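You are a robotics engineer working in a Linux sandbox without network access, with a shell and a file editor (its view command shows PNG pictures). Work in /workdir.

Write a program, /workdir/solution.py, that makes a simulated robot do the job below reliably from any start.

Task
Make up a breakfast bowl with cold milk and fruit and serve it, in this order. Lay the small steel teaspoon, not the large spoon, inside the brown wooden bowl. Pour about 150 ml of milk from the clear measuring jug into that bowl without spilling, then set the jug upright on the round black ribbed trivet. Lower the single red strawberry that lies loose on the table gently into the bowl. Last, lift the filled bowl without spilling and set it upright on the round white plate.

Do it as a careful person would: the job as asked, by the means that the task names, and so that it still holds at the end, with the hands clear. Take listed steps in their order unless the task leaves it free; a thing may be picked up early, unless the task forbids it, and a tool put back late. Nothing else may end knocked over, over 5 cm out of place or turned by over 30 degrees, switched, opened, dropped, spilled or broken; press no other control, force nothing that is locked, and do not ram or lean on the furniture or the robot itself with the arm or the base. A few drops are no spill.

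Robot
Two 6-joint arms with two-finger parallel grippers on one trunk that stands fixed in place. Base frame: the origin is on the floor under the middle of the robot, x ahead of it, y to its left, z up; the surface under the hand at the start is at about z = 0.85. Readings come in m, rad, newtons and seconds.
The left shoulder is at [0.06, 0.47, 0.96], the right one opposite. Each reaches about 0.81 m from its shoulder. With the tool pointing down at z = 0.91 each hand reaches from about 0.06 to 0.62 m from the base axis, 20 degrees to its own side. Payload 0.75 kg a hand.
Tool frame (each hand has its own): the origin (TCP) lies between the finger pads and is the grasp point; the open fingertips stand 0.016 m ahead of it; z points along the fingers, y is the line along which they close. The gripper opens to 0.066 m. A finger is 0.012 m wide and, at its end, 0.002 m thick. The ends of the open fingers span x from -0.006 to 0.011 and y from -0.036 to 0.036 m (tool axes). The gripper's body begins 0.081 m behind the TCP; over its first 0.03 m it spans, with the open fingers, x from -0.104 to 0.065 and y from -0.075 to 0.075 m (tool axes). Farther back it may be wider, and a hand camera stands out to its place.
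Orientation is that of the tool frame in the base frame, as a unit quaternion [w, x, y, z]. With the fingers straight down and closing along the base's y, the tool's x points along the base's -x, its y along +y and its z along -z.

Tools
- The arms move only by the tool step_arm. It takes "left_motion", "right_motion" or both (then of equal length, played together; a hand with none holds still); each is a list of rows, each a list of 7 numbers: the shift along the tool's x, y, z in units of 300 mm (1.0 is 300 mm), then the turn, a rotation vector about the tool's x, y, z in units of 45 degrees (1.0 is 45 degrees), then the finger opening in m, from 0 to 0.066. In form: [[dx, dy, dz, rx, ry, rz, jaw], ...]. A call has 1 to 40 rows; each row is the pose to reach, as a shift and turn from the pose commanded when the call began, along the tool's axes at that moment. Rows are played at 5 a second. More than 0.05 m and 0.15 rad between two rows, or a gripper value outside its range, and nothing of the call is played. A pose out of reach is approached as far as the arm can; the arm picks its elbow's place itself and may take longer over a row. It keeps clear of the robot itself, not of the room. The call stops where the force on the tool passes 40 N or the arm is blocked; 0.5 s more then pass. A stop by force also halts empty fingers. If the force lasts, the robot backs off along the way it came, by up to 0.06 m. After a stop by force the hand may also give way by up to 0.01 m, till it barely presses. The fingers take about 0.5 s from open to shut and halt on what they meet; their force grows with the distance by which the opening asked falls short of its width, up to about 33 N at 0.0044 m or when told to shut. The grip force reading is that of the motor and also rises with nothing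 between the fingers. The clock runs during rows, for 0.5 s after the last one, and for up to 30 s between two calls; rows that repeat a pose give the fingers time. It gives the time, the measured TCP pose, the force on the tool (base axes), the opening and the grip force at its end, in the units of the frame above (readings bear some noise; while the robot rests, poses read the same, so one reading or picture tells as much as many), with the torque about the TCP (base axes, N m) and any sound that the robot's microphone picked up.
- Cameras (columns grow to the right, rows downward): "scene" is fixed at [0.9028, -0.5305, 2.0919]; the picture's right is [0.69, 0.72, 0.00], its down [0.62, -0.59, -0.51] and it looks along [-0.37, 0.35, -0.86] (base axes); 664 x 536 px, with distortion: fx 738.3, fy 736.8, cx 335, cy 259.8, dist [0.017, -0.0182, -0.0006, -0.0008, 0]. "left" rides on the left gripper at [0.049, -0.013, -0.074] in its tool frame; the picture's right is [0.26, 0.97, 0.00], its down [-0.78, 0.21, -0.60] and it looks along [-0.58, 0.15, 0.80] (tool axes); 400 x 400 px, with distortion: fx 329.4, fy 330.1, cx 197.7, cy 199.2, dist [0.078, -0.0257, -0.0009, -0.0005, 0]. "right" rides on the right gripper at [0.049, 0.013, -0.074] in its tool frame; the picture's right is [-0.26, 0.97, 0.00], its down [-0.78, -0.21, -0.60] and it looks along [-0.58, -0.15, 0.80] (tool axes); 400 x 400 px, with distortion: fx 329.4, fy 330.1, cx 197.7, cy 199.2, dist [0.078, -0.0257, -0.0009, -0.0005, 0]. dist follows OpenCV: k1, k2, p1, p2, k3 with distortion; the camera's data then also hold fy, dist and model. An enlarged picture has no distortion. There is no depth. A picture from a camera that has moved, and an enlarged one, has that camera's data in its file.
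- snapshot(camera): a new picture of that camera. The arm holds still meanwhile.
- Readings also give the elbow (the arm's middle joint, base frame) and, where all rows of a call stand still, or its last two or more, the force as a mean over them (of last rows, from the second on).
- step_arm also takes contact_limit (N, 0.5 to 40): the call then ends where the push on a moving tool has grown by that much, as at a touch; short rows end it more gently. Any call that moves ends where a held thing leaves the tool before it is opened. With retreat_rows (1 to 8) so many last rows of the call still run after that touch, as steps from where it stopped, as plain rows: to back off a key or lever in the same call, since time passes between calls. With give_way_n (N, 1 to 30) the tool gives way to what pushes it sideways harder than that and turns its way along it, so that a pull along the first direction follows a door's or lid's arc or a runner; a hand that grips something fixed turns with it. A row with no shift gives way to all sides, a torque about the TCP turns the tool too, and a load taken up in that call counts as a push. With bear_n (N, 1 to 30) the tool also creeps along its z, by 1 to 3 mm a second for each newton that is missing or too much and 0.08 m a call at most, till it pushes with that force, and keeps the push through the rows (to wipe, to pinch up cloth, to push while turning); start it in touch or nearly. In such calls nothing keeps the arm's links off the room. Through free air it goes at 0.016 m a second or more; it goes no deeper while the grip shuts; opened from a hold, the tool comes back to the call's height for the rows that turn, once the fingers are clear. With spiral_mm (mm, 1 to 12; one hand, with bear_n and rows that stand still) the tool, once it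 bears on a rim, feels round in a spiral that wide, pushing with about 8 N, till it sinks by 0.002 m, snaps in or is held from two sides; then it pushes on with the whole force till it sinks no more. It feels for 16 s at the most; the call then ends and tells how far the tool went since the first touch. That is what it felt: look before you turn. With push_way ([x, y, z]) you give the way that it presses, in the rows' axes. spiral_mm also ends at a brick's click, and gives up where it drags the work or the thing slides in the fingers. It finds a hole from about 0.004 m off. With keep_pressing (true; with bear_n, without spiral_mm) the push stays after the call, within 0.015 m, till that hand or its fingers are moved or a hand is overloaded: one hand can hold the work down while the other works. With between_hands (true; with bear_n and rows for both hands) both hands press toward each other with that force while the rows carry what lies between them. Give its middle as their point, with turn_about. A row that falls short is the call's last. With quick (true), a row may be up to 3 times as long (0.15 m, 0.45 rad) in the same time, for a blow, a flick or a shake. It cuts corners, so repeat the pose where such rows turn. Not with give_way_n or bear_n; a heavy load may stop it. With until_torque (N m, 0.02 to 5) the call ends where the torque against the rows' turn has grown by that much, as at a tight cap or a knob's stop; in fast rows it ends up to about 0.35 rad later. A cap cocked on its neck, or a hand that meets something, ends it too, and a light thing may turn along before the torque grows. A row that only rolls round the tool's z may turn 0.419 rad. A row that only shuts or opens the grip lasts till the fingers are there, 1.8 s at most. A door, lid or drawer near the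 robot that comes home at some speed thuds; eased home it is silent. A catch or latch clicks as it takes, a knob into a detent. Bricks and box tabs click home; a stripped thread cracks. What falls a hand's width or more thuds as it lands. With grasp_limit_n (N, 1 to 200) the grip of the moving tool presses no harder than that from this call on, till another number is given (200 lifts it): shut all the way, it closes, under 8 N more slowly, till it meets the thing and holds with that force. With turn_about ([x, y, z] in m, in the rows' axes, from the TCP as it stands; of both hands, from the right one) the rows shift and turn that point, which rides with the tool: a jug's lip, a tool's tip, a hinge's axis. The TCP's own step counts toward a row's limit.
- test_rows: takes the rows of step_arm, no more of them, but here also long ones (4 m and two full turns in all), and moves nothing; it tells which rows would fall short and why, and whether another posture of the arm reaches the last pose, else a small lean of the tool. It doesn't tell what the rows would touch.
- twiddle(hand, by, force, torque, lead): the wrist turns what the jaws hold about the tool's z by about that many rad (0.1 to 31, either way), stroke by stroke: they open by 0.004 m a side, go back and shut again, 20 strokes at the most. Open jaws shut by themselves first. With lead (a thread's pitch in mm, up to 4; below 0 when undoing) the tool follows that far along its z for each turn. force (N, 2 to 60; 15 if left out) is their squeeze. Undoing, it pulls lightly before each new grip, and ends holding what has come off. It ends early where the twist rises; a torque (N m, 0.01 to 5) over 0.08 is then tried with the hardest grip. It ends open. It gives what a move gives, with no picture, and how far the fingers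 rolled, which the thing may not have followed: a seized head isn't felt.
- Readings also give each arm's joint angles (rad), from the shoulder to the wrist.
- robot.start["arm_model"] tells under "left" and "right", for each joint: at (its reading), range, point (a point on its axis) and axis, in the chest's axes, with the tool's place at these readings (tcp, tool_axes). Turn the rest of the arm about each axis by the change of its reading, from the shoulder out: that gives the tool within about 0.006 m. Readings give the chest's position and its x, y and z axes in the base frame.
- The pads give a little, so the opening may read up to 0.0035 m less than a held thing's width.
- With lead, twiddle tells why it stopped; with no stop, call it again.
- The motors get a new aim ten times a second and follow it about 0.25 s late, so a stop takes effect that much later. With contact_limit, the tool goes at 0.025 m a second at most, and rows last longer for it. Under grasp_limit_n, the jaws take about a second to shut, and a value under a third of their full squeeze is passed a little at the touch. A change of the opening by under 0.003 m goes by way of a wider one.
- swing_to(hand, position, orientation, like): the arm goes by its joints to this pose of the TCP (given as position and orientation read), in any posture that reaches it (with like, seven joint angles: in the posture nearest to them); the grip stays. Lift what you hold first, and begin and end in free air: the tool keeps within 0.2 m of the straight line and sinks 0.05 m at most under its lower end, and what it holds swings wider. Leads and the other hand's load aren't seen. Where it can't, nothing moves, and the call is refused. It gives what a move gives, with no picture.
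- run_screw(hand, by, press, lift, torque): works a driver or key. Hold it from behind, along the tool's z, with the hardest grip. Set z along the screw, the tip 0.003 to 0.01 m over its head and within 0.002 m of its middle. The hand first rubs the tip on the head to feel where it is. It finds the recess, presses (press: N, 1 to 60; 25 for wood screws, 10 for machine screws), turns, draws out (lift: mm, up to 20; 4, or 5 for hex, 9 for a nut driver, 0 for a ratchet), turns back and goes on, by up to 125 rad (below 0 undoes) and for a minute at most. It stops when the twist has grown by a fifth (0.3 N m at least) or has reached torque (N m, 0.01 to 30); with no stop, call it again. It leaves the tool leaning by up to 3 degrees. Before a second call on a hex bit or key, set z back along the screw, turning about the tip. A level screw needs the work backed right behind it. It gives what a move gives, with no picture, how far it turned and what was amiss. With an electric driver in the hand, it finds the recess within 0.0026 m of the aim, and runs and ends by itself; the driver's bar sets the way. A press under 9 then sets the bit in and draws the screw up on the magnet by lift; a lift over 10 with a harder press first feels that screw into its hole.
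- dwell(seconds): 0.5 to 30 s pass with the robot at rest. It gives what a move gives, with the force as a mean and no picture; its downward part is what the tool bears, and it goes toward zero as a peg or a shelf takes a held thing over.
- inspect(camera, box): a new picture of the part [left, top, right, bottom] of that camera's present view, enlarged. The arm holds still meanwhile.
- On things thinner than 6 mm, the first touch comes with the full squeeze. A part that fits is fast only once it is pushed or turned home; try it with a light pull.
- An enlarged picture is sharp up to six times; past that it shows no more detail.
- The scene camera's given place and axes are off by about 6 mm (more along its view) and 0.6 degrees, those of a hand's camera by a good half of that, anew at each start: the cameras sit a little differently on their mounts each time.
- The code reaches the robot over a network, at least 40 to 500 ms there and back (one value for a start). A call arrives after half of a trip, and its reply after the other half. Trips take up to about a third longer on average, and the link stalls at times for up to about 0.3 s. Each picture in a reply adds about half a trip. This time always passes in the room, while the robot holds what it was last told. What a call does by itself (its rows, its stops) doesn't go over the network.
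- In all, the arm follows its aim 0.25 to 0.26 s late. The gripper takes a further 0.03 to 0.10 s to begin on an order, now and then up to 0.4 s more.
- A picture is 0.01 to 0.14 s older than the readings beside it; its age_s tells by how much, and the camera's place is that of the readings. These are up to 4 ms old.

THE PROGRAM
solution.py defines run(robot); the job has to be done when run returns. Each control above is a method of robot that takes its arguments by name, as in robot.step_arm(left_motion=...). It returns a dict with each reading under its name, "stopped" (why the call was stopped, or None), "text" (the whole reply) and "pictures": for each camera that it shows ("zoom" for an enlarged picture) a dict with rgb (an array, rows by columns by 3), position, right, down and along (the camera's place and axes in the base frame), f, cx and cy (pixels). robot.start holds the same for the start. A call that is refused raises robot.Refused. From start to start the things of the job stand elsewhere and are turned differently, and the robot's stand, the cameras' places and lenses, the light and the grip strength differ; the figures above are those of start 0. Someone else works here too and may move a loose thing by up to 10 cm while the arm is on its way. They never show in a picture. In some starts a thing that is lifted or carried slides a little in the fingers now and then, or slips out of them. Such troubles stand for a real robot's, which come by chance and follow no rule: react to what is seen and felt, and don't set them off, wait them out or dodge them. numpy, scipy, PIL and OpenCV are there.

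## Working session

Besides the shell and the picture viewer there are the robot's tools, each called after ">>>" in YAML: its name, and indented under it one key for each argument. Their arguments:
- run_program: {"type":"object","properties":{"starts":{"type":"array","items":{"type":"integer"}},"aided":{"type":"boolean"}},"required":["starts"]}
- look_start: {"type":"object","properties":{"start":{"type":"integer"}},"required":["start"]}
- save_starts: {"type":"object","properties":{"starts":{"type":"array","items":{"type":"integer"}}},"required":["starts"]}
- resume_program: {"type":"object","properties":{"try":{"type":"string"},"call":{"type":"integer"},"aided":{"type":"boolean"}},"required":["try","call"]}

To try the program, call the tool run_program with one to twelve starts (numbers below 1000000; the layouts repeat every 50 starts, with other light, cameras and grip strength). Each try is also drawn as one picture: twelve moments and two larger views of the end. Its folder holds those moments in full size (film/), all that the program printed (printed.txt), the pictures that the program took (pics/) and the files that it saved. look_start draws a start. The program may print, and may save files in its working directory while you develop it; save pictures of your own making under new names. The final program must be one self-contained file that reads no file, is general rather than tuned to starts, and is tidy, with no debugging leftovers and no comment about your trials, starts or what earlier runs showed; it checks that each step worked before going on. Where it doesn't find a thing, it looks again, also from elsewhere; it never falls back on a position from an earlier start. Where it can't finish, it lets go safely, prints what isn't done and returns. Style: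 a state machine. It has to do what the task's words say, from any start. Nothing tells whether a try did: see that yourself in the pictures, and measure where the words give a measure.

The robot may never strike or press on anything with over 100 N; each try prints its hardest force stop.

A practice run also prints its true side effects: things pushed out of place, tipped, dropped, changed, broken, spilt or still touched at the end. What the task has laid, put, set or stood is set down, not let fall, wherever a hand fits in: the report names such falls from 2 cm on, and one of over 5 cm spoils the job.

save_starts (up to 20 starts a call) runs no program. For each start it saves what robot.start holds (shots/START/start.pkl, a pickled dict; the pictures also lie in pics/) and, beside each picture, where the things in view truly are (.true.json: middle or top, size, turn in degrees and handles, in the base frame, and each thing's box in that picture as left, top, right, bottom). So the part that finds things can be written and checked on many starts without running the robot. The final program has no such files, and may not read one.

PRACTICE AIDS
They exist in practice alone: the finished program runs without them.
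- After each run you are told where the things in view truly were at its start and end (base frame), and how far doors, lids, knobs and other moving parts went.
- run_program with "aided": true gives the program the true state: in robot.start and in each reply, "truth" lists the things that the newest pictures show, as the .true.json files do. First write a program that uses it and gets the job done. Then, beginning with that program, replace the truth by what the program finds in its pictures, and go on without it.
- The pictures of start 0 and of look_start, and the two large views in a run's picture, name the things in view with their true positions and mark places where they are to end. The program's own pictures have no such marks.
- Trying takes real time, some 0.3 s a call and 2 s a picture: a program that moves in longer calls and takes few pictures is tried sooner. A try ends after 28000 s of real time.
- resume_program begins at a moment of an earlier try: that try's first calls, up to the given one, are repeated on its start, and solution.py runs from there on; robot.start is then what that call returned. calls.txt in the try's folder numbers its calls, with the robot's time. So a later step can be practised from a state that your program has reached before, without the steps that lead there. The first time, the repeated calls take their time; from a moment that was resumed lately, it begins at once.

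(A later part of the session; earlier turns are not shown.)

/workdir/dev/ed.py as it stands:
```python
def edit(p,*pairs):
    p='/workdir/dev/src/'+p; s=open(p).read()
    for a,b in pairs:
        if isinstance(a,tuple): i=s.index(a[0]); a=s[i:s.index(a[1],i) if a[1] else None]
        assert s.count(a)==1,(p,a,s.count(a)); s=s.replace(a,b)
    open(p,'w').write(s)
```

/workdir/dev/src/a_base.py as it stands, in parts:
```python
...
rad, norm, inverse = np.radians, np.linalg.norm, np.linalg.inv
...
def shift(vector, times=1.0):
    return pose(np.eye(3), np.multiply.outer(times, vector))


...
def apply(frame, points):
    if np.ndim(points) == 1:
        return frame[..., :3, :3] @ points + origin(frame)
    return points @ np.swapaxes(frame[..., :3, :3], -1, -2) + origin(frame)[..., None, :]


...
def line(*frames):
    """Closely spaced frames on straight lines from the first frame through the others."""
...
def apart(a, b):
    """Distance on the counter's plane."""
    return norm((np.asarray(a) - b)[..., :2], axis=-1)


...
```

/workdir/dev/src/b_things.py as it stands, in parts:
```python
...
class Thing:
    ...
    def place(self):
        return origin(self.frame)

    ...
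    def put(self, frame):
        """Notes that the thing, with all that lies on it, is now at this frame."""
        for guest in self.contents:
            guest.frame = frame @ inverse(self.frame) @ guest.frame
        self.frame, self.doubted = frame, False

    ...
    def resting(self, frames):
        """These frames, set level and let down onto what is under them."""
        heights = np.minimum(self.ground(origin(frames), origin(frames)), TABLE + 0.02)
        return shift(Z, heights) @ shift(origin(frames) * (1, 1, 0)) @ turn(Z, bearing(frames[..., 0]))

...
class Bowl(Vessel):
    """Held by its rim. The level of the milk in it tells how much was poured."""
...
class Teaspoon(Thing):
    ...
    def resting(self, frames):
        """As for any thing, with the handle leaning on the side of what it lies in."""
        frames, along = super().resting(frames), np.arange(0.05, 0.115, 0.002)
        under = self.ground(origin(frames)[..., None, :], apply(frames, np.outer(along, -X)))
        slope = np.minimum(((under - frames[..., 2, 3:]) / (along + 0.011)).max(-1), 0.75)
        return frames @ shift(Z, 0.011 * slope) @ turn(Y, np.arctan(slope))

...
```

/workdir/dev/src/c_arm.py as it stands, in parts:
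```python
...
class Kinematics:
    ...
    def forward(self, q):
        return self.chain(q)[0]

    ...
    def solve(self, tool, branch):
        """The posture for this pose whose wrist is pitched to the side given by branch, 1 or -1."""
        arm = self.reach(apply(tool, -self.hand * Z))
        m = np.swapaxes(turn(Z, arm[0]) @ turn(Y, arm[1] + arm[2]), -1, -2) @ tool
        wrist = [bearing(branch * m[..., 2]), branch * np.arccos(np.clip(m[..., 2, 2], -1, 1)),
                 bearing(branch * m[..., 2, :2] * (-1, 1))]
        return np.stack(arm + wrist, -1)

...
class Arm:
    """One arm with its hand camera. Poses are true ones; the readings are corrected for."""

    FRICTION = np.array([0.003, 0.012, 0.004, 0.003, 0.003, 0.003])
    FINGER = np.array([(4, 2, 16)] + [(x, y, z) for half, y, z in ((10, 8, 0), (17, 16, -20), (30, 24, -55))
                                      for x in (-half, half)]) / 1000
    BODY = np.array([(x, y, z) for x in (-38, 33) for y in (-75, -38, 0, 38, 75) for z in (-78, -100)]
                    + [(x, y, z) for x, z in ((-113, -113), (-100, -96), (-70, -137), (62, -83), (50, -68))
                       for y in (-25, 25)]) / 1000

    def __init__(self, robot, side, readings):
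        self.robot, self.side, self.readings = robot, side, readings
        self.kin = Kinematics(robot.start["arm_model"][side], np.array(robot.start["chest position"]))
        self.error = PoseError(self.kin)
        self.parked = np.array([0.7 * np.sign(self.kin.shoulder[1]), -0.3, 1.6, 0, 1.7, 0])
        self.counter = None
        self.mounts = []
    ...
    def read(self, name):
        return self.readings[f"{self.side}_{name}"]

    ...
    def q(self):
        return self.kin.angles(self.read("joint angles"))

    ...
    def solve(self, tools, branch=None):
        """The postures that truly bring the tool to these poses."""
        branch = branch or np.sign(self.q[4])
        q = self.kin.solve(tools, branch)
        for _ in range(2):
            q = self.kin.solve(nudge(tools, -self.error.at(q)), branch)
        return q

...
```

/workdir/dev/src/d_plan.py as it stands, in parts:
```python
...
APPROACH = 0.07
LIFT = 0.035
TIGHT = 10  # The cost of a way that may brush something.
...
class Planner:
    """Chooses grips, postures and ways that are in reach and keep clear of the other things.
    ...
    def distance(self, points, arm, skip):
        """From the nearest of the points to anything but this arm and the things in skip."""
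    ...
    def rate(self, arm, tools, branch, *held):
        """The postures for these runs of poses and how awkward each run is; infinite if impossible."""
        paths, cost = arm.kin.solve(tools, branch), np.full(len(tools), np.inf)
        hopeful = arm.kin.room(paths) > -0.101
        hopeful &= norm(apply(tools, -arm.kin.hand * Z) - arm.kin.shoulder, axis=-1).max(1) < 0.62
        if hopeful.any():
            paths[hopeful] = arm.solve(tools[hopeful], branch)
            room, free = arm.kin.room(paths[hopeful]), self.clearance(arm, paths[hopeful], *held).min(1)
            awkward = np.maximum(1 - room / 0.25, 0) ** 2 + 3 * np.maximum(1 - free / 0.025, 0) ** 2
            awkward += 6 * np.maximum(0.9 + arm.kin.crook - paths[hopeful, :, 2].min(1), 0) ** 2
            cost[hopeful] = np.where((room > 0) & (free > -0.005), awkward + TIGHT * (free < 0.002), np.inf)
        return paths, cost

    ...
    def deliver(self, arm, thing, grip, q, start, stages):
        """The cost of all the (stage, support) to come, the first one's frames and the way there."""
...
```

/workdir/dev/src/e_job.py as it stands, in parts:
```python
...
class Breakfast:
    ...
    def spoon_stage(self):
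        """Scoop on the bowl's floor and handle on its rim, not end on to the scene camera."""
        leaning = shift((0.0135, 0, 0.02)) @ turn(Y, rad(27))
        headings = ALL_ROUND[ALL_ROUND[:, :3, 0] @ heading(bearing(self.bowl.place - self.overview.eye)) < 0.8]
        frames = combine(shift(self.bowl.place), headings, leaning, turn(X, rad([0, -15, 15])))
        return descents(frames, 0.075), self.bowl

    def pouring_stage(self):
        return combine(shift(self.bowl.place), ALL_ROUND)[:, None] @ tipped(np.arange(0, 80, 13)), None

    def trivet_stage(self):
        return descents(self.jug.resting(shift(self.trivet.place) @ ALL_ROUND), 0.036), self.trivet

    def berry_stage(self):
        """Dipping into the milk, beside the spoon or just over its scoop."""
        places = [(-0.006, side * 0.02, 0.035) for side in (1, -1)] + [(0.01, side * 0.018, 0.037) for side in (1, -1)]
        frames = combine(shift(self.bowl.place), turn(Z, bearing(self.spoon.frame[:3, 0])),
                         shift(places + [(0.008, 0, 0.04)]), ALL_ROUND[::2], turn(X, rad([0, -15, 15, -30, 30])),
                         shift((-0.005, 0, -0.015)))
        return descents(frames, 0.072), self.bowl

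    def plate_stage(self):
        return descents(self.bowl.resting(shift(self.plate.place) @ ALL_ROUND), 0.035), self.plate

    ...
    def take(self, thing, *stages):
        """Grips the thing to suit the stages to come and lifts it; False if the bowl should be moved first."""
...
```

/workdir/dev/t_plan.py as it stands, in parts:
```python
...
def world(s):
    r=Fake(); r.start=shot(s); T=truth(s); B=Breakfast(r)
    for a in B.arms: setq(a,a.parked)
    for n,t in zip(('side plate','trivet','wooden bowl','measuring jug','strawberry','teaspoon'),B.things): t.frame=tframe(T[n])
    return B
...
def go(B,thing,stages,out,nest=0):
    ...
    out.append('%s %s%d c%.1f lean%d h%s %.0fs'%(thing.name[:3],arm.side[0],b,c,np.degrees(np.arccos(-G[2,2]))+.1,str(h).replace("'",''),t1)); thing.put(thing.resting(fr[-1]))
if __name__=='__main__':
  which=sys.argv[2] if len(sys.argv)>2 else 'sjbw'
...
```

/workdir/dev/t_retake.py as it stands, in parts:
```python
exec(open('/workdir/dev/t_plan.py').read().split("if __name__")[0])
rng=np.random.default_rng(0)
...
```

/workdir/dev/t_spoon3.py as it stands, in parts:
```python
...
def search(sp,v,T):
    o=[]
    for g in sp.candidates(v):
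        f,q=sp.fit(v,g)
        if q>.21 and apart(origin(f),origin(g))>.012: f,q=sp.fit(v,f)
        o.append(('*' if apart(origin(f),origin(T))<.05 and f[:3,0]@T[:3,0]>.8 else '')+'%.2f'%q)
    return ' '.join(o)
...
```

```bash
cd /workdir; python3 dev/t_rim.py LAY_SPOON | awk '{print}' | cut -c1-170
```

```text
013_start108 lean 11 ytilt 1 dense 27.9 at [ 5. 13. 16.] sparse 28.5 body 66.4 steps 2 left [0.7 -0.7 -1.3 ] F [5.1, 4.0, 5.2]
013_start109 lean 45 ytilt -14 dense 16.2 at [ 30.  35. -54.] sparse 15.7 body 8.1 steps 2 left [-0.6 1.2 -0.5 ] F [6.4, 7.6, 2.8]
013_start112 lean 18 ytilt -14 dense 20.9 at [ 16.  26. -18.] sparse 21.1 body 51.6 steps 3 left [-0.6 -0.6 -0.5 ] F [-5.8, -5.6, 0.9]
013_start114 lean 43 ytilt -0 dense 24.1 at [-5. 13. 16.] sparse 27.5 body 16.6 steps 2 left [0.2 0.8 -1.3 ] F [7.9, 6.8, 5.8]
013_start116 lean 42 ytilt -0 dense 23.8 at [-30. -35. -54.] sparse 23.5 body -44.4 steps 7 left [-1.0 1.2 -2.5 ] F [4.3, -6.3, -6.9]
013_start118 lean 32 ytilt 14 dense 22.8 at [-29. -34. -52.] sparse 23.0 body 34.7 steps 1 left [1.2 1.5 0.0 ] F [5.2, 4.4, 5.4]
013_start119 lean 42 ytilt -1 dense 23.6 at [-30. -35. -54.] sparse 23.3 body -44.8 steps 1 left [1.7 -0.7 -0.6 ] F [6.6, 4.8, 6.5]
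013_start127 lean 42 ytilt -0 dense 25.1 at [ -5. -13.  16.] sparse 28.8 body 19.2 steps 2 left [1.2 -0.5 0.8 ] F [4.2, -3.6, 3.0]
013_start130 lean 42 ytilt 0 dense 23.8 at [-30.  35. -54.] sparse 23.3 body -62.1 steps 1 left [-1.3 -0.2 -0.2 ] F [3.3, 3.4, 5.1]
013_start133 lean 27 ytilt 1 dense 28.0 at [  5. -13.  16.] sparse 28.5 body 50.0 steps 7 left [2.2 -0.4 0.1 ] F [12.1, -12.0, 0.3]
013_start138 lean 30 ytilt 13 dense 22.1 at [ -5. -13.  16.] sparse 24.1 body 30.7 steps 2 left [-1.1 0.7 -0.7 ] F [3.4, 4.9, 5.7]
013_start144 lean 43 ytilt 0 dense 23.1 at [-30.  35. -54.] sparse 22.7 body -44.4 steps 3 left [0.4 -0.6 -1.4 ] F [-18.4, -11.5, -1.5]
014_start119 lean 42 ytilt -1 dense 22.5 at [-30.  35. -54.] sparse 22.1 body -45.6 steps 1 left [-0.3 -0.1 -2.0 ] F [4.6, 3.1, 5.8]
014_start120 lean 28 ytilt -0 dense 27.1 at [  5. -13.  16.] sparse 27.6 body 49.5 steps 1 left [0.3 0.5 -1.0 ] F [0.7, 1.0, 5.9]
014_start121 lean 43 ytilt 0 dense 22.8 at [ -5. -13.  16.] sparse 26.2 body 17.4 steps 3 left [1.2 -0.6 1.6 ] F [-2.4, 1.2, 2.4]
014_start122 lean 28 ytilt -0 dense 28.2 at [  5. -13.  16.] sparse 28.7 body 49.9 steps 1 left [0.3 -1.3 -2.1 ] F [3.6, 6.7, 7.0]
014_start123 lean 42 ytilt 0 dense 24.6 at [-30. -35. -54.] sparse 24.2 body -43.4 steps 1 left [-0.7 0.9 1.4 ] F [0.6, 0.8, 5.7]
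014_start124 lean 30 ytilt -13 dense 25.0 at [-27.  33. -48.] sparse 25.8 body 38.6 steps 1 left [0.7 -1.8 2.6 ] F [18.3, -22.1, -0.1]Traceback (most recent call last):
  File "/workdir/dev/t_rim.py", line 18, in <module>
    n=int(re.findall(r'gone\? #(\d+)',sec)[-1])
          ~~~~~~~~~~~~~~~~~~~~~~~~~~~~~~~~^^^^
IndexError: list index out of range
```

```bash
cd /workdir; cp -r dev/src dev/old/v17; ls shots | tr '\n' ' '; nproc; cat > /tmp/e1.py <<'EOF'
exec(open('dev/ed.py').read())
edit('c_arm.py',("""    FINGER = np.array([(4, 2, 16)] + [(x, y, z) for half, y, z in ((10, 8, 0), (17, 16, -20), (30, 24, -55))
                                      for x in (-half, half)]) / 1000
""","""    FINGER = np.array([(4, 2, 16)] + [(side * x, y, z) for side in (-1, 1) for x, y, z in (
        (10, 8, 0), (17, 16, -20), (21.5, 19, -32), (26, 21.5, -44), (30, 24, -55))]) / 1000
"""))
EOF
python3 /tmp/e1.py; grep -n "FINGER" dev/src/*.py
```

```text
0 1 10 11 12 13 14 15 16 17 18 19 2 20 21 22 23 24 25 26 27 28 29 3 30 31 32 33 34 35 36 37 38 39 4 40 41 42 43 44 45 46 47 48 49 5 6 7 8 9 2
dev/src/c_arm.py:117:FINGER_EDGES = np.array([[[14.7, 15.5, -14.0], [8.6, 3.25, 15.4]],
dev/src/c_arm.py:125:    finger = FINGER_EDGES[:, :1] * (1 - along) + FINGER_EDGES[:, 1:] * along + (0, opening / 2, 0)
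dev/src/c_arm.py:148:    FINGER = np.array([(4, 2, 16)] + [(side * x, y, z) for side in (-1, 1) for x, y, z in (
dev/src/c_arm.py:188:        finger = self.FINGER + jaw / 2 * Y
dev/src/c_arm.py:193:        hand, count = apply(self.tool, self.hand(self.read("opening"))), len(self.FINGER)
```

```bash
cd /workdir; export OMP_NUM_THREADS=1 OPENBLAS_NUM_THREADS=1; (python3 dev/t_plan.py "range(0,25)" > /tmp/p0.txt 2>&1 &) ; python3 dev/t_plan.py "range(25,50)" > /tmp/p1.txt 2>&1; sleep 20; cat /tmp/p0.txt /tmp/p1.txt | sed -e 's/ h\[[^]]*\] [0-9]*s//g'
```

```text
0 tea r1 c0.6 lean0 | jug l1 c0.8 lean52 | str r1 c1.6 lean18 | woo r1 c0.3 lean22
1 tea l1 c2.7 lean30 | jug l-1 c1.7 lean76 | str r1 c2.5 lean18 | woo r1 c0.3 lean13
2 tea r1 c0.5 lean0 | jug l1 c0.8 lean42 | str r1 c0.8 lean18 | woo r1 c0.3 lean13
3 tea r1 c0.2 lean15 | jug l-1 c1.1 lean76 | str r1 c1.4 lean18 | woo r1 c0.3 lean13
4 tea r1 c0.8 lean15 | jug l1 c1.3 lean42 | str r1 c0.8 lean18 | woo r1 c0.3 lean13
5 tea l1 c0.5 lean15 | jug l1 c0.6 lean42 | str r1 c3.2 lean0 | woo r1 c0.3 lean22
6 tea l1 c0.4 lean0 | jug l1 c1.2 lean42 | str r1 c1.3 lean18 | woo r1 c0.3 lean13
7 tea r1 c0.4 lean0 | jug l1 c2.3 lean52 | str r1 c1.3 lean18 | woo r1 c0.3 lean13
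8 tea r1 c0.3 lean0 | jug l-1 c3.8 lean76 | str r1 c0.7 lean18 | woo r1 c0.3 lean13
9 tea r1 c1.6 lean15 | jug l1 c1.8 lean52 | str r1 c2.6 lean35 | woo r1 c0.3 lean22
10 tea l1 c0.2 lean0 | jug l1 c0.8 lean52 | str r1 c2.8 lean0 | woo r1 c0.3 lean13
11 tea r1 c2.3 lean15 | jug l1 c1.3 lean76 | str r1 c3.2 lean35 | woo r1 c0.5 lean38
12 tea r1 c1.0 lean15 | jug l-1 c1.1 lean52 | str r1 c2.1 lean18 | woo r1 c0.3 lean13
13 tea r1 c0.5 lean0 | jug l-1 c1.1 lean76 | str r1 c0.8 lean18 | woo r1 c0.3 lean13
14 tea l1 c2.3 lean15 | jug l-1 c2.0 lean76 | str r1 c3.5 lean35 | woo r1 c0.4 lean22
15 tea l1 c0.4 lean0 | jug l1 c1.2 lean42 | str r1 c1.3 lean18 | woo r1 c0.3 lean13
16 tea r1 c0.6 lean0 | jug l-1 c1.2 lean76 | str r1 c1.6 lean18 | woo r1 c0.3 lean13
17 tea r1 c2.2 lean15 | jug l1 c1.1 lean42 | str r1 c2.5 lean35 | woo r1 c0.4 lean22
18 tea r1 c1.0 lean0 | jug l1 c1.0 lean42 | str r1 c1.5 lean18 | woo r1 c0.3 lean22
19 tea r1 c0.4 lean15 | jug l-1 c2.8 lean76 | str r1 c1.5 lean18 | woo r1 c0.3 lean13
20 tea r1 c0.2 lean15 | jug l1 c1.2 lean64 | str r1 c1.0 lean18 | woo r1 c0.3 lean13
21 tea r1 c1.9 lean15 | jug l1 c1.0 lean76 | str r1 c2.6 lean35 | woo r1 c0.3 lean22
22 tea r1 c0.4 lean15 | jug l-1 c0.9 lean52 | str r1 c1.0 lean18 | woo r1 c0.3 lean13
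23 tea r1 c1.0 lean15 | jug l1 c1.2 lean52 | str r1 c0.7 lean18 | woo r1 c0.3 lean13
24 tea l1 c0.6 lean15 | jug l1 c0.8 lean64 | str r1 c2.3 lean18 | woo r1 c0.3 lean13
25 tea l1 c3.3 lean15 | jug l1 c2.6 lean52 | FETCH c14 [0.45 0.  ] | woo l1 c0.3 lean22 | str r1 c1.8 lean18 | woo r1 c0.3 lean13
26 tea r1 c1.3 lean15 | jug l-1 c1.6 lean76 | str r1 c1.3 lean18 | woo r1 c0.3 lean13
27 tea l1 c0.5 lean15 | jug l1 c2.2 lean42 | str r1 c1.7 lean35 | woo r1 c0.3 lean13
28 tea r1 c2.1 lean15 | jug l1 c1.5 lean42 | str r1 c3.3 lean35 | woo r1 c0.5 lean22
29 FETCH c14 [0.45 0.  ] | woo r1 c0.1 lean13 | tea r1 c0.2 lean15 | jug l1 c1.3 lean42 | str r1 c2.0 lean18 | woo r1 c0.3 lean13
30 tea r1 c1.5 lean15 | jug l1 c4.3 lean64 | str r1 c4.2 lean18 | woo r1 c0.3 lean13
31 tea r1 c0.4 lean0 | jug l1 c0.9 lean42 | str r1 c0.8 lean18 | woo r1 c0.3 lean13
32 tea l1 c0.3 lean15 | jug l1 c0.6 lean42 | str r1 c1.6 lean35 | woo r1 c0.3 lean13
33 tea l1 c0.4 lean0 | jug l1 c0.9 lean42 | str l1 c2.3 lean35 | woo r1 c0.3 lean22
34 tea r1 c0.2 lean0 | jug l1 c3.8 lean42 | str r1 c1.7 lean18 | woo r1 c0.3 lean13
35 tea l1 c0.6 lean0 | jug l1 c0.8 lean42 | str r-1 c1.6 lean35 | woo r1 c0.3 lean13
36 tea r1 c2.3 lean15 | jug l-1 c1.7 lean76 | str r1 c4.0 lean35 | woo r1 c0.4 lean22
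37 tea r1 c0.3 lean0 | jug l-1 c2.1 lean76 | str r1 c0.8 lean18 | woo r1 c0.3 lean13
38 tea l1 c0.3 lean15 | jug l1 c0.6 lean42 | str r1 c1.4 lean35 | woo r1 c0.3 lean13
39 tea r1 c0.6 lean15 | jug l1 c0.9 lean42 | str r-1 c2.1 lean35 | woo r1 c0.3 lean13
40 tea r1 c0.7 lean15 | jug l1 c1.2 lean42 | str r1 c1.5 lean18 | woo r1 c0.3 lean13
41 tea l1 c2.1 lean15 | jug l-1 c3.8 lean64 | FETCH c16 [0.45  0.015] | woo l1 c0.3 lean38 | str r1 c2.7 lean18 | woo r1 c0.3 lean13
42 tea l1 c0.2 lean0 | jug l1 c0.6 lean42 | str r1 c1.7 lean35 | woo r1 c0.3 lean13
43 tea r1 c0.9 lean0 | jug l-1 c2.1 lean76 | str r1 c2.3 lean18 | woo r1 c0.3 lean13
44 tea r1 c1.4 lean15 | jug l-1 c7.0 lean76 | str r1 c2.6 lean35 | woo r1 c0.3 lean22
45 tea r1 c0.8 lean0 | jug l1 c1.1 lean64 | str r1 c1.9 lean18 | woo r1 c0.3 lean22
46 tea r1 c0.4 lean0 | jug l1 c0.8 lean42 | str r1 c0.7 lean18 | woo r1 c0.3 lean13
47 tea l1 c0.1 lean0 | jug l1 c0.6 lean42 | str r1 c3.0 lean35 | woo r1 c0.3 lean22
48 tea r1 c0.7 lean15 | jug l-1 c1.1 lean52 | str r1 c2.4 lean18 | woo r1 c0.3 lean13
49 tea r1 c0.4 lean0 | jug l1 c0.6 lean42 | str r1 c1.3 lean18 | woo r1 c0.3 lean13
```

```bash
cd /workdir; cat > dev/t_rim2.py <<'EOF'
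import sys; _a=sys.argv[:]; src=open('/workdir/dev/t_plan.py').read().split("if __name__")[0]; exec(src)
def dense(jaw):
    zs=np.arange(16,-78,-2.); half=np.interp(-zs,[-16,0,20,55],[5,10,17,30]); y=np.interp(-zs,[-16,0,20,55],[2,8,16,24])
    f=np.concatenate([np.c_[s*half,y,zs] for s in (-1,-.5,0,.5,1)])/1000+jaw/2*Y
    return np.r_[f,f*(1,-1,1)]
wall=np.array([(np.interp(z,*Bowl.TOP[:-1].T[::-1]),z) for z in np.arange(.007,.0631,.001)]+[(r,.063) for r in np.arange(.07,.0765,.001)])
def dist(P,b):
    r,z=apart(P,b),P[:,2]-b[2]; return np.hypot(r[:,None]-wall[:,0],z[:,None]-wall[:,1]).min(1)
for s in eval(sys.argv[1]):
    B=world(s); out=[]; go(B,B.spoon,[B.spoon_stage()],out); B.jug.put(B.jug.resting(B.trivet.frame)); P=B.planner
    st=[B.berry_stage()]; c,arm,G,q=P.take(B.berry,st)
    if arm is None: print(s,'none'); continue
    start=shift(Z,LIFT)@B.berry.frame; q=arm.solve(start@G,np.sign(q[4])); e,fr,way=P.deliver(arm,B.berry,G,q,start,st); T=fr[-1]@G
    D=dense(.042); d=dist(apply(T,D),B.bowl.place)
    print(s,arm.side,'c %.1f lean %.0f ytilt %.0f dense %.1f at %s body %.1f'%(c,np.degrees(np.arccos(-T[2,2])),np.degrees(np.arcsin(T[2,1])),d.min()*1000,D[d.argmin()]*1000,1000*dist(apply(T,Arm.BODY),B.bowl.place).min()),'bend %.2f'%(arm.solve(T,np.sign(q[4]))[2]-arm.kin.crook),B.bowl.place[:2],flush=True)
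EOF
export OMP_NUM_THREADS=1 OPENBLAS_NUM_THREADS=1; (python3 dev/t_rim2.py "[1,5,9,10,11,14,17,21,24]" > /tmp/p0.txt 2>&1 &) ; python3 dev/t_rim2.py "[25,28,30,33,36,41,43,44,47,48]" > /tmp/p1.txt 2>&1; sleep 3; cat /tmp/p0.txt /tmp/p1.txt
```

```text
1 right c 2.5 lean 23 ytilt 15 dense 9.4 at [ 24.429 -41.571 -40.   ] body 30.3 bend 0.83 [ 0.5   -0.029]
5 right c 3.2 lean 30 ytilt 30 dense 1.7 at [ 25.171 -42.029 -42.   ] body 33.3 bend 0.85 [0.495 0.006]
9 right c 2.6 lean 35 ytilt 0 dense 6.5 at [ 22.943 -40.657 -36.   ] body 21.3 bend 0.95 [ 0.514 -0.011]
10 right c 2.8 lean 30 ytilt 30 dense 2.1 at [ 25.171 -42.029 -42.   ] body 33.1 bend 0.88 [0.429 0.047]
11 right c 3.2 lean 35 ytilt 0 dense 6.5 at [ 22.943  40.657 -36.   ] body 21.3 bend 0.84 [ 0.561 -0.03 ]
14 right c 3.5 lean 35 ytilt 0 dense 6.5 at [ 22.943  40.657 -36.   ] body 21.3 bend 0.78 [ 0.525 -0.014]
17 right c 2.5 lean 35 ytilt 0 dense 7.5 at [ 23.686  41.114 -38.   ] body 22.8 bend 0.92 [0.488 0.025]
21 right c 2.6 lean 35 ytilt 0 dense 7.5 at [ 23.686 -41.114 -38.   ] body 22.8 bend 0.91 [ 0.529 -0.016]
24 right c 2.3 lean 23 ytilt -15 dense 10.4 at [ 24.429  41.571 -40.   ] body 29.2 bend 0.89 [ 0.465 -0.013]
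25 right c 14.1 lean 45 ytilt -30 dense 0.3 at [  0.     42.486 -44.   ] body 27.1 bend 0.83 [0.557 0.027]
28 right c 3.3 lean 35 ytilt 0 dense 6.5 at [ 22.943 -40.657 -36.   ] body 21.3 bend 0.83 [0.519 0.007]
30 right c 4.2 lean 23 ytilt -15 dense 7.7 at [ 23.686  41.114 -38.   ] body 30.5 bend 0.73 [ 0.522 -0.032]
33 left c 2.3 lean 35 ytilt 0 dense 7.5 at [ 23.686  41.114 -38.   ] body 22.8 bend 1.34 [0.45  0.057]
36 right c 4.0 lean 35 ytilt 0 dense 5.6 at [ 22.943 -40.657 -36.   ] body 22.7 bend 0.89 [ 0.568 -0.048]
41 right c 16.0 lean 45 ytilt 30 dense 0.4 at [-19.229 -38.371 -26.   ] body 32.1 bend 0.78 [0.571 0.037]
43 right c 2.3 lean 23 ytilt 15 dense 10.3 at [ 24.429 -41.571 -40.   ] body 29.8 bend 0.84 [ 0.541 -0.08 ]
44 right c 2.6 lean 35 ytilt 0 dense 7.5 at [ 23.686 -41.114 -38.   ] body 22.8 bend 0.88 [ 0.588 -0.087]
47 right c 3.0 lean 35 ytilt 0 dense 11.6 at [ 25.914  42.486 -44.   ] body 15.7 bend 0.80 [0.43  0.068]
48 right c 2.4 lean 18 ytilt 0 dense 17.3 at [ 20.714 -39.286 -30.   ] body 37.9 bend 0.82 [ 0.466 -0.017]
```

```bash
cd /workdir; cat > dev/t_prog.py <<'EOF'
import re,glob,numpy as np
for run in sorted(glob.glob('/workdir/runs/01[3457]_*/log.txt')):
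    st='';prev=None
    for i,l in enumerate(open(run)):
        if l.startswith('=='): st=l.split()[1]
        m=re.search(r'step \w+ \[([^\]]*)\] \[([^|]*)\|([^\]]*)\] \[([^\]]*)\]',l)
        if not m: prev=None; continue
        d=np.array([float(x) for x in m[2].split()]); r=np.radians([float(x) for x in m[3].split()]); miss=max(np.linalg.norm(d),100*np.linalg.norm(r))
        if prev and prev[0]==m[1] and prev[1]>5 and miss>0.85*prev[1] and d@prev[2]>0: print(run[14:-8],st,i,'%.1f -> %.1f'%(prev[1],miss),m[2],m[4])
        prev=(m[1],miss,d)
EOF
python3 dev/t_prog.py | tail -50; python3 dev/t_prog.py | wc -l
```

```text
015_start146 TAKE_BOWL 342 9.4 -> 9.1 -0.7 0.4 -9.1  1.3, 2.3, -5.3
015_start147 LOWER_BERRY 280 5.5 -> 5.9 -0.5 -1.5 -5.7  3.0, 6.3, -2.1
015_start147 TAKE_BOWL 303 10.7 -> 10.4 -0.3 -0.3 -10.4  2.2, 5.8, -4.6
015_start148 TAKE_BERRY 236 7.1 -> 6.1 -0.1 -0.5 -6.1  8.1, 6.9, -3.3
015_start148 LOWER_BERRY 270 9.5 -> 9.7 -1.2 -2.1 -9.4  -2.6, -2.9, -3.5
015_start148 LOWER_BERRY 271 9.7 -> 8.5 -2.4 -0.7 -8.1  -3.8, -3.1, -7.4
015_start148 TAKE_BOWL 292 8.1 -> 8.8 -0.2 0.2 -8.8  13.6, 16.2, 3.8
015_start148 TAKE_BOWL 305 5.1 -> 5.2 -1.0 -1.9 -4.7  -10.8, -13.5, -3.0
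015_start149 TAKE_JUG 94 6.9 -> 7.1 -0.9 -1.1 -7.0  5.1, 0.6, -1.6
015_start149 TAKE_BERRY 243 9.5 -> 8.3 -2.0 -0.3 -8.1  -0.4, -2.9, -7.9
017_start124 TAKE_BERRY 236 5.8 -> 5.9 0.1 -0.2 -5.9  11.2, 12.0, -0.6
017_start128 TAKE_SPOON 21 10.1 -> 10.4 -0.2 0.1 -10.4  7.5, 13.9, -3.7
017_start128 TAKE_SPOON 73 5.9 -> 5.6 1.0 0.1 -5.5  0.3, 3.1, -1.6
017_start128 TAKE_SPOON 74 5.6 -> 5.1 1.8 -0.1 -4.8  2.1, 2.5, -2.3
017_start128 TAKE_SPOON 75 5.1 -> 4.8 1.3 -0.7 -4.6  4.5, 4.9, -5.0
017_start128 TAKE_SPOON 145 12.5 -> 15.3 0.4 3.3 -14.9  3.8, -5.3, -1.9
017_start128 STAND_JUG 336 5.6 -> 6.0 0.5 0.7 -5.9  23.3, -12.5, -3.2
017_start128 LOWER_BERRY 413 12.1 -> 11.8 1.2 2.3 11.5  -2.9, -2.1, 17.4
017_start128 LOWER_BERRY 414 11.8 -> 11.1 1.0 2.1 10.9  8.6, 9.4, 24.1
017_start128 LOWER_BERRY 415 11.1 -> 10.8 1.7 1.2 10.6  11.9, 12.7, 29.1
017_start128 TAKE_BOWL 442 6.9 -> 8.4 0.2 0.6 -8.4  10.0, 12.8, -1.7
017_start128 TAKE_BOWL 443 8.4 -> 7.4 -0.6 -0.5 -7.4  18.3, 18.1, -1.8
017_start128 SERVE 474 6.1 -> 5.4 0.5 -0.8 5.3  -1.9, -3.3, -4.9
017_start128 SERVE 475 5.4 -> 4.6 -2.4 -0.5 3.9  -13.7, -12.6, -5.0
017_start129 TAKE_JUG 118 6.8 -> 6.5 1.5 1.0 -6.2  4.9, -6.9, -2.7
017_start129 TAKE_BERRY 277 10.0 -> 12.8 0.4 2.4 -12.6  0.3, -1.1, -5.7
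017_start129 TAKE_BOWL 340 6.5 -> 6.1 1.7 1.9 -5.5  -1.6, -0.5, -5.0
017_start129 TAKE_BOWL 341 6.1 -> 6.3 0.1 -0.8 -6.2  11.8, 20.1, 1.7
017_start130 LOWER_BERRY 282 6.5 -> 6.6 -2.2 -0.6 -6.2  -11.4, -11.6, -3.7
017_start130 TAKE_BOWL 304 6.3 -> 6.3 1.7 0.3 -6.1  17.1, 12.6, 2.0
017_start130 TAKE_BOWL 305 6.3 -> 5.6 0.1 0.8 -5.5  18.8, 14.2, 0.4
017_start144 TAKE_SPOON 21 9.4 -> 8.8 0.2 -0.0 -8.8  8.0, 16.1, -3.0
017_start144 POUR 205 5.1 -> 5.5 -0.2 -1.8 -5.2  14.8, -14.7, -3.2
017_start144 POUR 206 5.5 -> 5.4 -0.4 -1.0 -5.3  -0.8, 0.3, -8.4
017_start144 TAKE_BERRY 337 5.3 -> 5.8 -0.2 -1.0 -5.7  9.5, 12.3, -2.8
017_start144 TAKE_BOWL 398 5.7 -> 5.7 -0.1 -1.0 -5.6  -0.3, 0.1, -6.1
017_start2 TAKE_SPOON 31 11.3 -> 10.2 -0.4 -1.1 -10.1  6.1, 10.8, -4.0
017_start2 POUR 141 15.5 -> 17.1 1.2 -0.9 -17.0  20.1, -22.3, -2.7
017_start2 TAKE_BERRY 263 5.9 -> 6.7 0.0 -2.0 -6.4  6.0, 11.9, -2.3
017_start208 TAKE_JUG 90 9.0 -> 11.3 0.3 -0.6 -11.3  14.3, -5.2, -0.8
017_start208 LOWER_BERRY 287 6.5 -> 7.2 -2.5 -0.2 -6.8  0.2, 1.2, -3.8
017_start208 LOWER_BERRY 288 7.2 -> 6.6 -1.6 -1.9 -6.1  -2.8, -3.7, -7.4
017_start208 TAKE_BOWL 310 7.4 -> 8.5 -0.9 0.7 -8.4  21.5, 12.8, 3.5
017_start5 TAKE_SPOON 15 6.9 -> 6.8 0.3 1.1 -6.7  3.5, -3.5, -6.5
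017_start5 TAKE_JUG 85 6.5 -> 6.5 -1.1 1.0 -6.3  11.5, -1.0, -3.7
017_start5 POUR 123 5.9 -> 18.3 2.5 -1.6 -18.1  16.7, -16.8, -3.2
017_start5 STAND_JUG 216 5.5 -> 6.3 -1.6 -0.8 -6.0  21.8, -2.6, -0.6
017_start5 STAND_JUG 217 6.3 -> 5.5 -1.6 -0.2 -5.3  3.5, 0.0, -8.5
017_start5 LOWER_BERRY 292 5.6 -> 5.1 1.0 1.5 4.8  12.8, 17.4, 15.3
017_start5 LOWER_BERRY 293 5.1 -> 4.4 -0.2 1.5 4.1  -4.3, -4.3, 9.7
168
```

```bash
cd /workdir; sed -i 's/turn(X, rad(\[0, -15, 15, -30, 30\]))/turn(X, rad([0, -14, 14, -24, 24]))/' dev/src/e_job.py; grep -n "14, 14" dev/src/e_job.py
export OMP_NUM_THREADS=1 OPENBLAS_NUM_THREADS=1; (python3 dev/t_rim2.py "[1,5,9,10,11,14,17,21,24]" > /tmp/p0.txt 2>&1 &) ; python3 dev/t_rim2.py "[25,28,30,33,36,41,43,44,47,48]" > /tmp/p1.txt 2>&1; sleep 3; cat /tmp/p0.txt /tmp/p1.txt
```

```text
200:                         shift(places + [(0.008, 0, 0.04)]), ALL_ROUND[::2], turn(X, rad([0, -14, 14, -24, 24])),
1 right c 2.6 lean 23 ytilt 14 dense 10.3 at [ 24.429 -41.571 -40.   ] body 30.8 bend 0.81 [ 0.5   -0.029]
5 right c 3.2 lean 37 ytilt -14 dense 9.7 at [ 30.  45. -64.] body 3.2 bend 0.86 [0.495 0.006]
9 right c 2.6 lean 35 ytilt 0 dense 6.5 at [ 22.943 -40.657 -36.   ] body 21.3 bend 0.95 [ 0.514 -0.011]
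10 right c 3.0 lean 35 ytilt 0 dense 5.6 at [ 22.943  40.657 -36.   ] body 20.3 bend 1.03 [0.429 0.047]
11 right c 3.2 lean 35 ytilt 0 dense 6.5 at [ 22.943  40.657 -36.   ] body 21.3 bend 0.84 [ 0.561 -0.03 ]
14 right c 3.5 lean 35 ytilt 0 dense 6.5 at [ 22.943  40.657 -36.   ] body 21.3 bend 0.78 [ 0.525 -0.014]
17 right c 2.5 lean 35 ytilt 0 dense 7.5 at [ 23.686  41.114 -38.   ] body 22.8 bend 0.92 [0.488 0.025]
21 right c 2.6 lean 35 ytilt 0 dense 7.5 at [ 23.686 -41.114 -38.   ] body 22.8 bend 0.91 [ 0.529 -0.016]
24 right c 1.9 lean 24 ytilt 24 dense 10.7 at [ 24.429 -41.571 -40.   ] body 38.8 bend 0.91 [ 0.465 -0.013]
25 right c 14.6 lean 42 ytilt 24 dense 0.3 at [  0.    -41.114 -38.   ] body 33.2 bend 0.83 [0.557 0.027]
28 right c 3.3 lean 35 ytilt 0 dense 6.5 at [ 22.943 -40.657 -36.   ] body 21.3 bend 0.83 [0.519 0.007]
30 right c 4.1 lean 30 ytilt 24 dense 8.7 at [ 30. -45. -56.] body 18.8 bend 0.72 [ 0.522 -0.032]
33 left c 2.3 lean 35 ytilt 0 dense 7.5 at [ 23.686  41.114 -38.   ] body 22.8 bend 1.34 [0.45  0.057]
36 right c 4.0 lean 35 ytilt 0 dense 5.6 at [ 22.943 -40.657 -36.   ] body 22.7 bend 0.89 [ 0.568 -0.048]
41 right c 16.7 lean 42 ytilt 24 dense 0.2 at [ -9.243 -37.914 -24.   ] body 35.0 bend 0.69 [0.571 0.037]
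43 right c 2.3 lean 23 ytilt 14 dense 11.2 at [ 24.429 -41.571 -40.   ] body 30.4 bend 0.83 [ 0.541 -0.08 ]
44 right c 2.6 lean 35 ytilt 0 dense 7.5 at [ 23.686 -41.114 -38.   ] body 22.8 bend 0.88 [ 0.588 -0.087]
47 right c 3.0 lean 35 ytilt 0 dense 11.6 at [ 25.914  42.486 -44.   ] body 15.7 bend 0.80 [0.43  0.068]
48 right c 2.4 lean 18 ytilt 0 dense 17.3 at [ 20.714 -39.286 -30.   ] body 37.9 bend 0.82 [ 0.466 -0.017]
```

```bash
cd /workdir; cat > /tmp/e1.py <<'EOF'
exec(open('dev/ed.py').read())
edit('d_plan.py',("""            cost[hopeful] = np.where((room > 0) & (free > -0.005), awkward + TIGHT * (free < 0.002), np.inf)
""","""            awkward += np.interp(free, [0.002, 0.006], [1.2, 0], left=TIGHT)
            cost[hopeful] = np.where((room > 0) & (free > -0.005), awkward, np.inf)
"""))
EOF
python3 /tmp/e1.py
export OMP_NUM_THREADS=1 OPENBLAS_NUM_THREADS=1; (python3 dev/t_rim2.py "[1,5,9,10,11,14,17,21,24]" > /tmp/p0.txt 2>&1 &) ; python3 dev/t_rim2.py "[25,28,30,33,36,41,43,44,47,48]" > /tmp/p1.txt 2>&1; sleep 3; cat /tmp/p0.txt /tmp/p1.txt
(python3 dev/t_plan.py "range(0,25)" > /tmp/p0.txt 2>&1 &) ; python3 dev/t_plan.py "range(25,50)" > /tmp/p1.txt 2>&1; sleep 10; cat /tmp/p0.txt /tmp/p1.txt | sed -e 's/ h\[[^]]*\] [0-9]*s//g' | grep -E "FETCH|NONE|c[4-9]\.|c1[0-9]"
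```

```text
1 right c 2.4 lean 18 ytilt 0 dense 9.7 at [ 19.971 -38.829 -28.   ] body 38.6 bend 0.82 [ 0.5   -0.029]
5 right c 4.1 lean 37 ytilt -14 dense 9.7 at [ 30.  45. -64.] body 3.2 bend 0.86 [0.495 0.006]
9 right c 3.2 lean 35 ytilt 0 dense 6.5 at [ 22.943 -40.657 -36.   ] body 21.3 bend 0.95 [ 0.514 -0.011]
10 right c 3.9 lean 37 ytilt -14 dense 7.7 at [ 30.  45. -62.] body 4.1 bend 0.94 [0.429 0.047]
11 right c 3.8 lean 35 ytilt 0 dense 6.5 at [ 22.943  40.657 -36.   ] body 21.3 bend 0.84 [ 0.561 -0.03 ]
14 right c 4.1 lean 35 ytilt 0 dense 6.5 at [ 22.943  40.657 -36.   ] body 21.3 bend 0.78 [ 0.525 -0.014]
17 right c 2.5 lean 35 ytilt 0 dense 7.5 at [ 23.686  41.114 -38.   ] body 22.8 bend 0.92 [0.488 0.025]
21 right c 2.7 lean 35 ytilt 0 dense 7.5 at [ 23.686 -41.114 -38.   ] body 22.8 bend 0.91 [ 0.529 -0.016]
24 right c 1.9 lean 24 ytilt 24 dense 10.7 at [ 24.429 -41.571 -40.   ] body 38.8 bend 0.91 [ 0.465 -0.013]
25 right c 14.6 lean 42 ytilt 24 dense 0.3 at [  0.    -41.114 -38.   ] body 33.2 bend 0.83 [0.557 0.027]
28 right c 3.9 lean 35 ytilt 0 dense 6.5 at [ 22.943 -40.657 -36.   ] body 21.3 bend 0.83 [0.519 0.007]
30 right c 4.3 lean 30 ytilt 24 dense 8.7 at [ 30. -45. -56.] body 18.8 bend 0.72 [ 0.522 -0.032]
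33 right c 2.9 lean 35 ytilt 0 dense 11.6 at [ 25.914  42.486 -44.   ] body 15.7 bend 0.76 [0.45  0.057]
36 right c 4.5 lean 35 ytilt 0 dense 6.6 at [ 23.686 -41.114 -38.   ] body 24.2 bend 0.83 [ 0.568 -0.048]
41 right c 16.7 lean 42 ytilt 24 dense 0.2 at [ -9.243 -37.914 -24.   ] body 35.0 bend 0.69 [0.571 0.037]
43 right c 2.3 lean 23 ytilt 14 dense 11.2 at [ 24.429 -41.571 -40.   ] body 30.4 bend 0.83 [ 0.541 -0.08 ]
44 right c 2.7 lean 35 ytilt 0 dense 7.5 at [ 23.686 -41.114 -38.   ] body 22.8 bend 0.88 [ 0.588 -0.087]
47 right c 3.0 lean 35 ytilt 0 dense 11.6 at [ 25.914  42.486 -44.   ] body 15.7 bend 0.80 [0.43  0.068]
48 right c 2.4 lean 18 ytilt 0 dense 17.3 at [ 20.714 -39.286 -30.   ] body 37.9 bend 0.82 [ 0.466 -0.017]
5 tea l1 c0.5 lean15 | jug l1 c0.6 lean42 | str r1 c4.1 lean35 | woo r1 c0.3 lean22
14 tea l1 c2.3 lean15 | jug l-1 c2.0 lean76 | str r1 c4.1 lean35 | woo r1 c0.4 lean22
25 tea l1 c3.3 lean15 | jug l1 c2.6 lean52 | FETCH c15 [0.45 0.  ] | woo l1 c0.3 lean22 | str r1 c1.8 lean18 | woo r1 c0.3 lean13
29 FETCH c14 [0.45 0.  ] | woo r1 c0.1 lean13 | tea r1 c0.2 lean15 | jug l1 c1.3 lean42 | str r1 c2.0 lean18 | woo r1 c0.3 lean13
30 tea r1 c1.5 lean15 | jug l1 c4.3 lean64 | str r1 c4.3 lean18 | woo r1 c0.3 lean13
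36 tea r1 c2.3 lean15 | jug l-1 c1.7 lean76 | str r1 c4.5 lean35 | woo r1 c0.4 lean22
41 tea l1 c2.1 lean15 | jug l-1 c3.8 lean64 | FETCH c17 [0.45  0.015] | woo l1 c0.3 lean38 | str r1 c3.0 lean18 | woo r1 c0.3 lean13
44 tea r1 c1.4 lean15 | jug l-1 c7.0 lean76 | str r1 c2.7 lean35 | woo r1 c0.3 lean22
```

```bash
cd /workdir; cp dev/old/v17/d_plan.py dev/src/d_plan.py; cat > dev/t_dense.py <<'EOF'
import sys; src=open('/workdir/dev/t_plan.py').read().split("if __name__")[0]; exec(src)
B0=Arm.BODY
slab=np.array([(x,y,z) for x in np.linspace(-38,33,9) for y in np.linspace(-75,75,17) for z in (-78,-89,-100)])
def seg(a,b): return [(x,y,z) for x,z in np.linspace(a,b,8) for y in np.linspace(-25,25,6)]
BD=np.r_[slab,seg((-38,-90),(-100,-96)),seg((-100,-96),(-113,-113)),seg((-113,-113),(-70,-137)),seg((33,-78),(50,-68)),seg((50,-68),(62,-83))]/1000
take0=Planner.take
def take(P,thing,stages):
    r=take0(P,thing,stages); c,arm,G,q=r
    if arm is None or c>TIGHT: return r
    b=np.sign(q[4]); F=thing.frame; start=shift(Z,LIFT)@F; q=arm.solve(start@G,b)
    paths=[('take',line(F@G@shift(Z,-APPROACH),F@G,start@G),[thing])]
    for k,(st,su) in enumerate(stages):
        e,fr,way=P.deliver(arm,thing,G,q,start,stages[k:]); q=way[-1]; start=fr[0]
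        paths+=[('way',arm.kin.forward(way),[thing,*thing.contents]),('st',line(*(fr@G)),[thing,*thing.contents])]
    for n,T,skip in paths:
        a,d=(1000*P.distance(apply(T,p),arm,skip).min() for p in (B0,BD))
        if d<12: print('   ',S,thing.name,n,'sparse %.0f dense %.0f'%(a,d),flush=True)
    return r
Planner.take=take
for S in eval(sys.argv[1]):
    B=world(S); out=[]
    go(B,B.spoon,[B.spoon_stage()],out); go(B,B.jug,[B.pouring_stage(),B.trivet_stage()],out); go(B,B.berry,[B.berry_stage()],out); go(B,B.bowl,[B.plate_stage()],out)
EOF
export OMP_NUM_THREADS=1 OPENBLAS_NUM_THREADS=1; (python3 dev/t_dense.py "range(0,25)" > /tmp/p0.txt 2>&1 &) ; python3 dev/t_dense.py "range(25,50)" > /tmp/p1.txt 2>&1; sleep 10; cat /tmp/p0.txt /tmp/p1.txt
```

```text
    1 teaspoon st sparse 2 dense 2
    5 strawberry st sparse 3 dense 3
    9 teaspoon st sparse 9 dense 9
    11 teaspoon st sparse 9 dense 9
    25 teaspoon take sparse 10 dense 9
    25 teaspoon st sparse 9 dense 9
    30 teaspoon st sparse 9 dense 9
    35 strawberry st sparse 16 dense 3
    36 teaspoon st sparse 9 dense 9
    38 strawberry st sparse 15 dense 4
```

```bash
cd /workdir; cat > /tmp/e1.py <<'EOF'
exec(open('dev/ed.py').read())
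edit('c_arm.py',("""                    + [(x, y, z) for x, z in ((-113, -113), (-100, -96), (-70, -137), (62, -83), (50, -68))
""","""                    + [(x, y, z) for x, z in ((-113, -113), (-100, -96), (-70, -93), (-70, -137), (62, -83), (52, -66))
"""))
EOF
python3 /tmp/e1.py
export OMP_NUM_THREADS=1 OPENBLAS_NUM_THREADS=1; (python3 dev/t_dense.py "range(0,25)" > /tmp/p0.txt 2>&1 &) ; python3 dev/t_dense.py "range(25,50)" > /tmp/p1.txt 2>&1; sleep 10; cat /tmp/p0.txt /tmp/p1.txt
(python3 dev/t_plan.py "range(0,25)" > /tmp/p0.txt 2>&1 &) ; python3 dev/t_plan.py "range(25,50)" > /tmp/p1.txt 2>&1; sleep 10; cat /tmp/p0.txt /tmp/p1.txt | sed -e 's/ h\[[^]]*\] [0-9]*s//g' | grep -E "FETCH|NONE|c[3-9]\.|c1[0-9]"
```

```text
    1 teaspoon st sparse 2 dense 2
    5 strawberry st sparse 8 dense 10
    11 teaspoon st sparse 6 dense 9
    25 teaspoon take sparse 10 dense 9
    25 teaspoon st sparse 6 dense 9
    35 strawberry st sparse 13 dense 3
    36 teaspoon st sparse 6 dense 9
    38 strawberry st sparse 13 dense 4
Still running in the background as job /tmp/bash_jobs.1000/0f49ce01f48a (pid 7862).
```

```bash
cd /workdir; tail -n +9 /tmp/bash_jobs.1000/0f49ce01f48a/stdout; for r in 015_start135 013_start138 013_start116; do grep -E "opened" runs/$r/log.txt; done
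```

```text
5 tea l1 c0.7 lean15 | jug l1 c0.6 lean42 | str r1 c3.8 lean35 | woo r1 c0.3 lean22
8 tea r1 c0.3 lean0 | jug l-1 c3.8 lean76 | str r1 c0.7 lean18 | woo r1 c0.3 lean13
10 tea l1 c0.2 lean0 | jug l1 c0.8 lean52 | str r1 c3.0 lean35 | woo r1 c0.3 lean13
11 tea r1 c2.8 lean15 | jug l1 c1.3 lean76 | str r1 c3.2 lean35 | woo r1 c0.5 lean38
14 tea l1 c2.3 lean15 | jug l-1 c2.0 lean76 | str r1 c3.5 lean35 | woo r1 c0.4 lean22
25 tea l1 c3.7 lean15 | jug l1 c2.6 lean52 | FETCH c15 [0.45 0.  ] | woo l1 c0.3 lean22 | str r1 c1.8 lean18 | woo r1 c0.3 lean13
28 tea r1 c2.1 lean15 | jug l1 c1.5 lean42 | str r1 c3.3 lean35 | woo r1 c0.5 lean22
29 FETCH c14 [0.45 0.  ] | woo r1 c0.1 lean13 | tea r1 c0.2 lean15 | jug l1 c1.3 lean42 | str r1 c2.0 lean18 | woo r1 c0.3 lean13
30 tea r1 c1.6 lean15 | jug l1 c4.3 lean64 | str r1 c4.1 lean18 | woo r1 c0.3 lean13
34 tea r1 c0.2 lean0 | jug l1 c3.8 lean42 | str r1 c1.7 lean18 | woo r1 c0.3 lean13
36 tea r1 c2.8 lean15 | jug l-1 c1.7 lean76 | str r1 c4.0 lean35 | woo r1 c0.4 lean22
41 tea l1 c2.1 lean15 | jug l-1 c3.8 lean64 | FETCH c17 [0.45  0.015] | woo l1 c0.3 lean38 | str r1 c2.8 lean0 | woo r1 c0.3 lean13
44 tea r1 c1.4 lean15 | jug l-1 c7.0 lean76 | str r1 c2.6 lean35 | woo r1 c0.3 lean22
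47 tea l1 c0.1 lean0 | jug l1 c0.6 lean42 | str r1 c3.0 lean35 | woo r1 c0.3 lean22
   opened [-0.8 1.7 34.4 | 1.0 0.8 -0.2] #30 true-est [8 -1 -4] yaw -0 tilt 31/27.1
   opened [-13.3 -3.0 2.5 | 0.7 1.1 -0.2] #76 true-est [12 5 -1] yaw -0 tilt 0/0.8
   opened [-1.1 -2.4 32.5 | -1.2 1.5 -0.0] #92 true-est [-1 12 -13] yaw 25 tilt 33/0.4
   opened [-8.7 -3.7 2.6 | 0.5 -1.1 0.1] #109 true-est [11 -4 0] yaw 19 tilt 0/0.9
   opened [-11.2 -3.0 5.7 | -1.0 0.6 -0.1] #23 true-est [15 22 -2] yaw -0 tilt 32/30.9
   opened [-15.3 -4.1 -0.8 | 1.5 2.2 -1.2] #70 true-est [20 35 -5] yaw 6 tilt 0/0.9
   opened [-2.3 -4.2 16.9 | 0.1 0.1 -0.2] #85 true-est [9 22 -2] yaw 19 tilt 35/0.3
   opened [-8.5 -4.7 4.4 | 0.1 -0.9 -0.3] #102 true-est [12 20 0] yaw -91 tilt 0/0.7
   opened [-1.8 13.7 14.1 | 0.3 0.1 0.1] #23 true-est [11 -13 -3] yaw 0 tilt 30/26.4
   opened [-19.9 -4.5 -12.6 | 0.0 -0.4 -0.0] #67 true-est [-0 -11 1] yaw 0 tilt 0/0.8
   opened [-8.1 -1.8 1.7 | -1.6 0.9 -0.1] #92 true-est [7 -18 -11] yaw -5 tilt 20/0.2
   opened [-5.9 -6.2 15.1 | -0.4 0.6 -0.1] #109 true-est [9 -13 2] yaw 87 tilt 0/0.8
```

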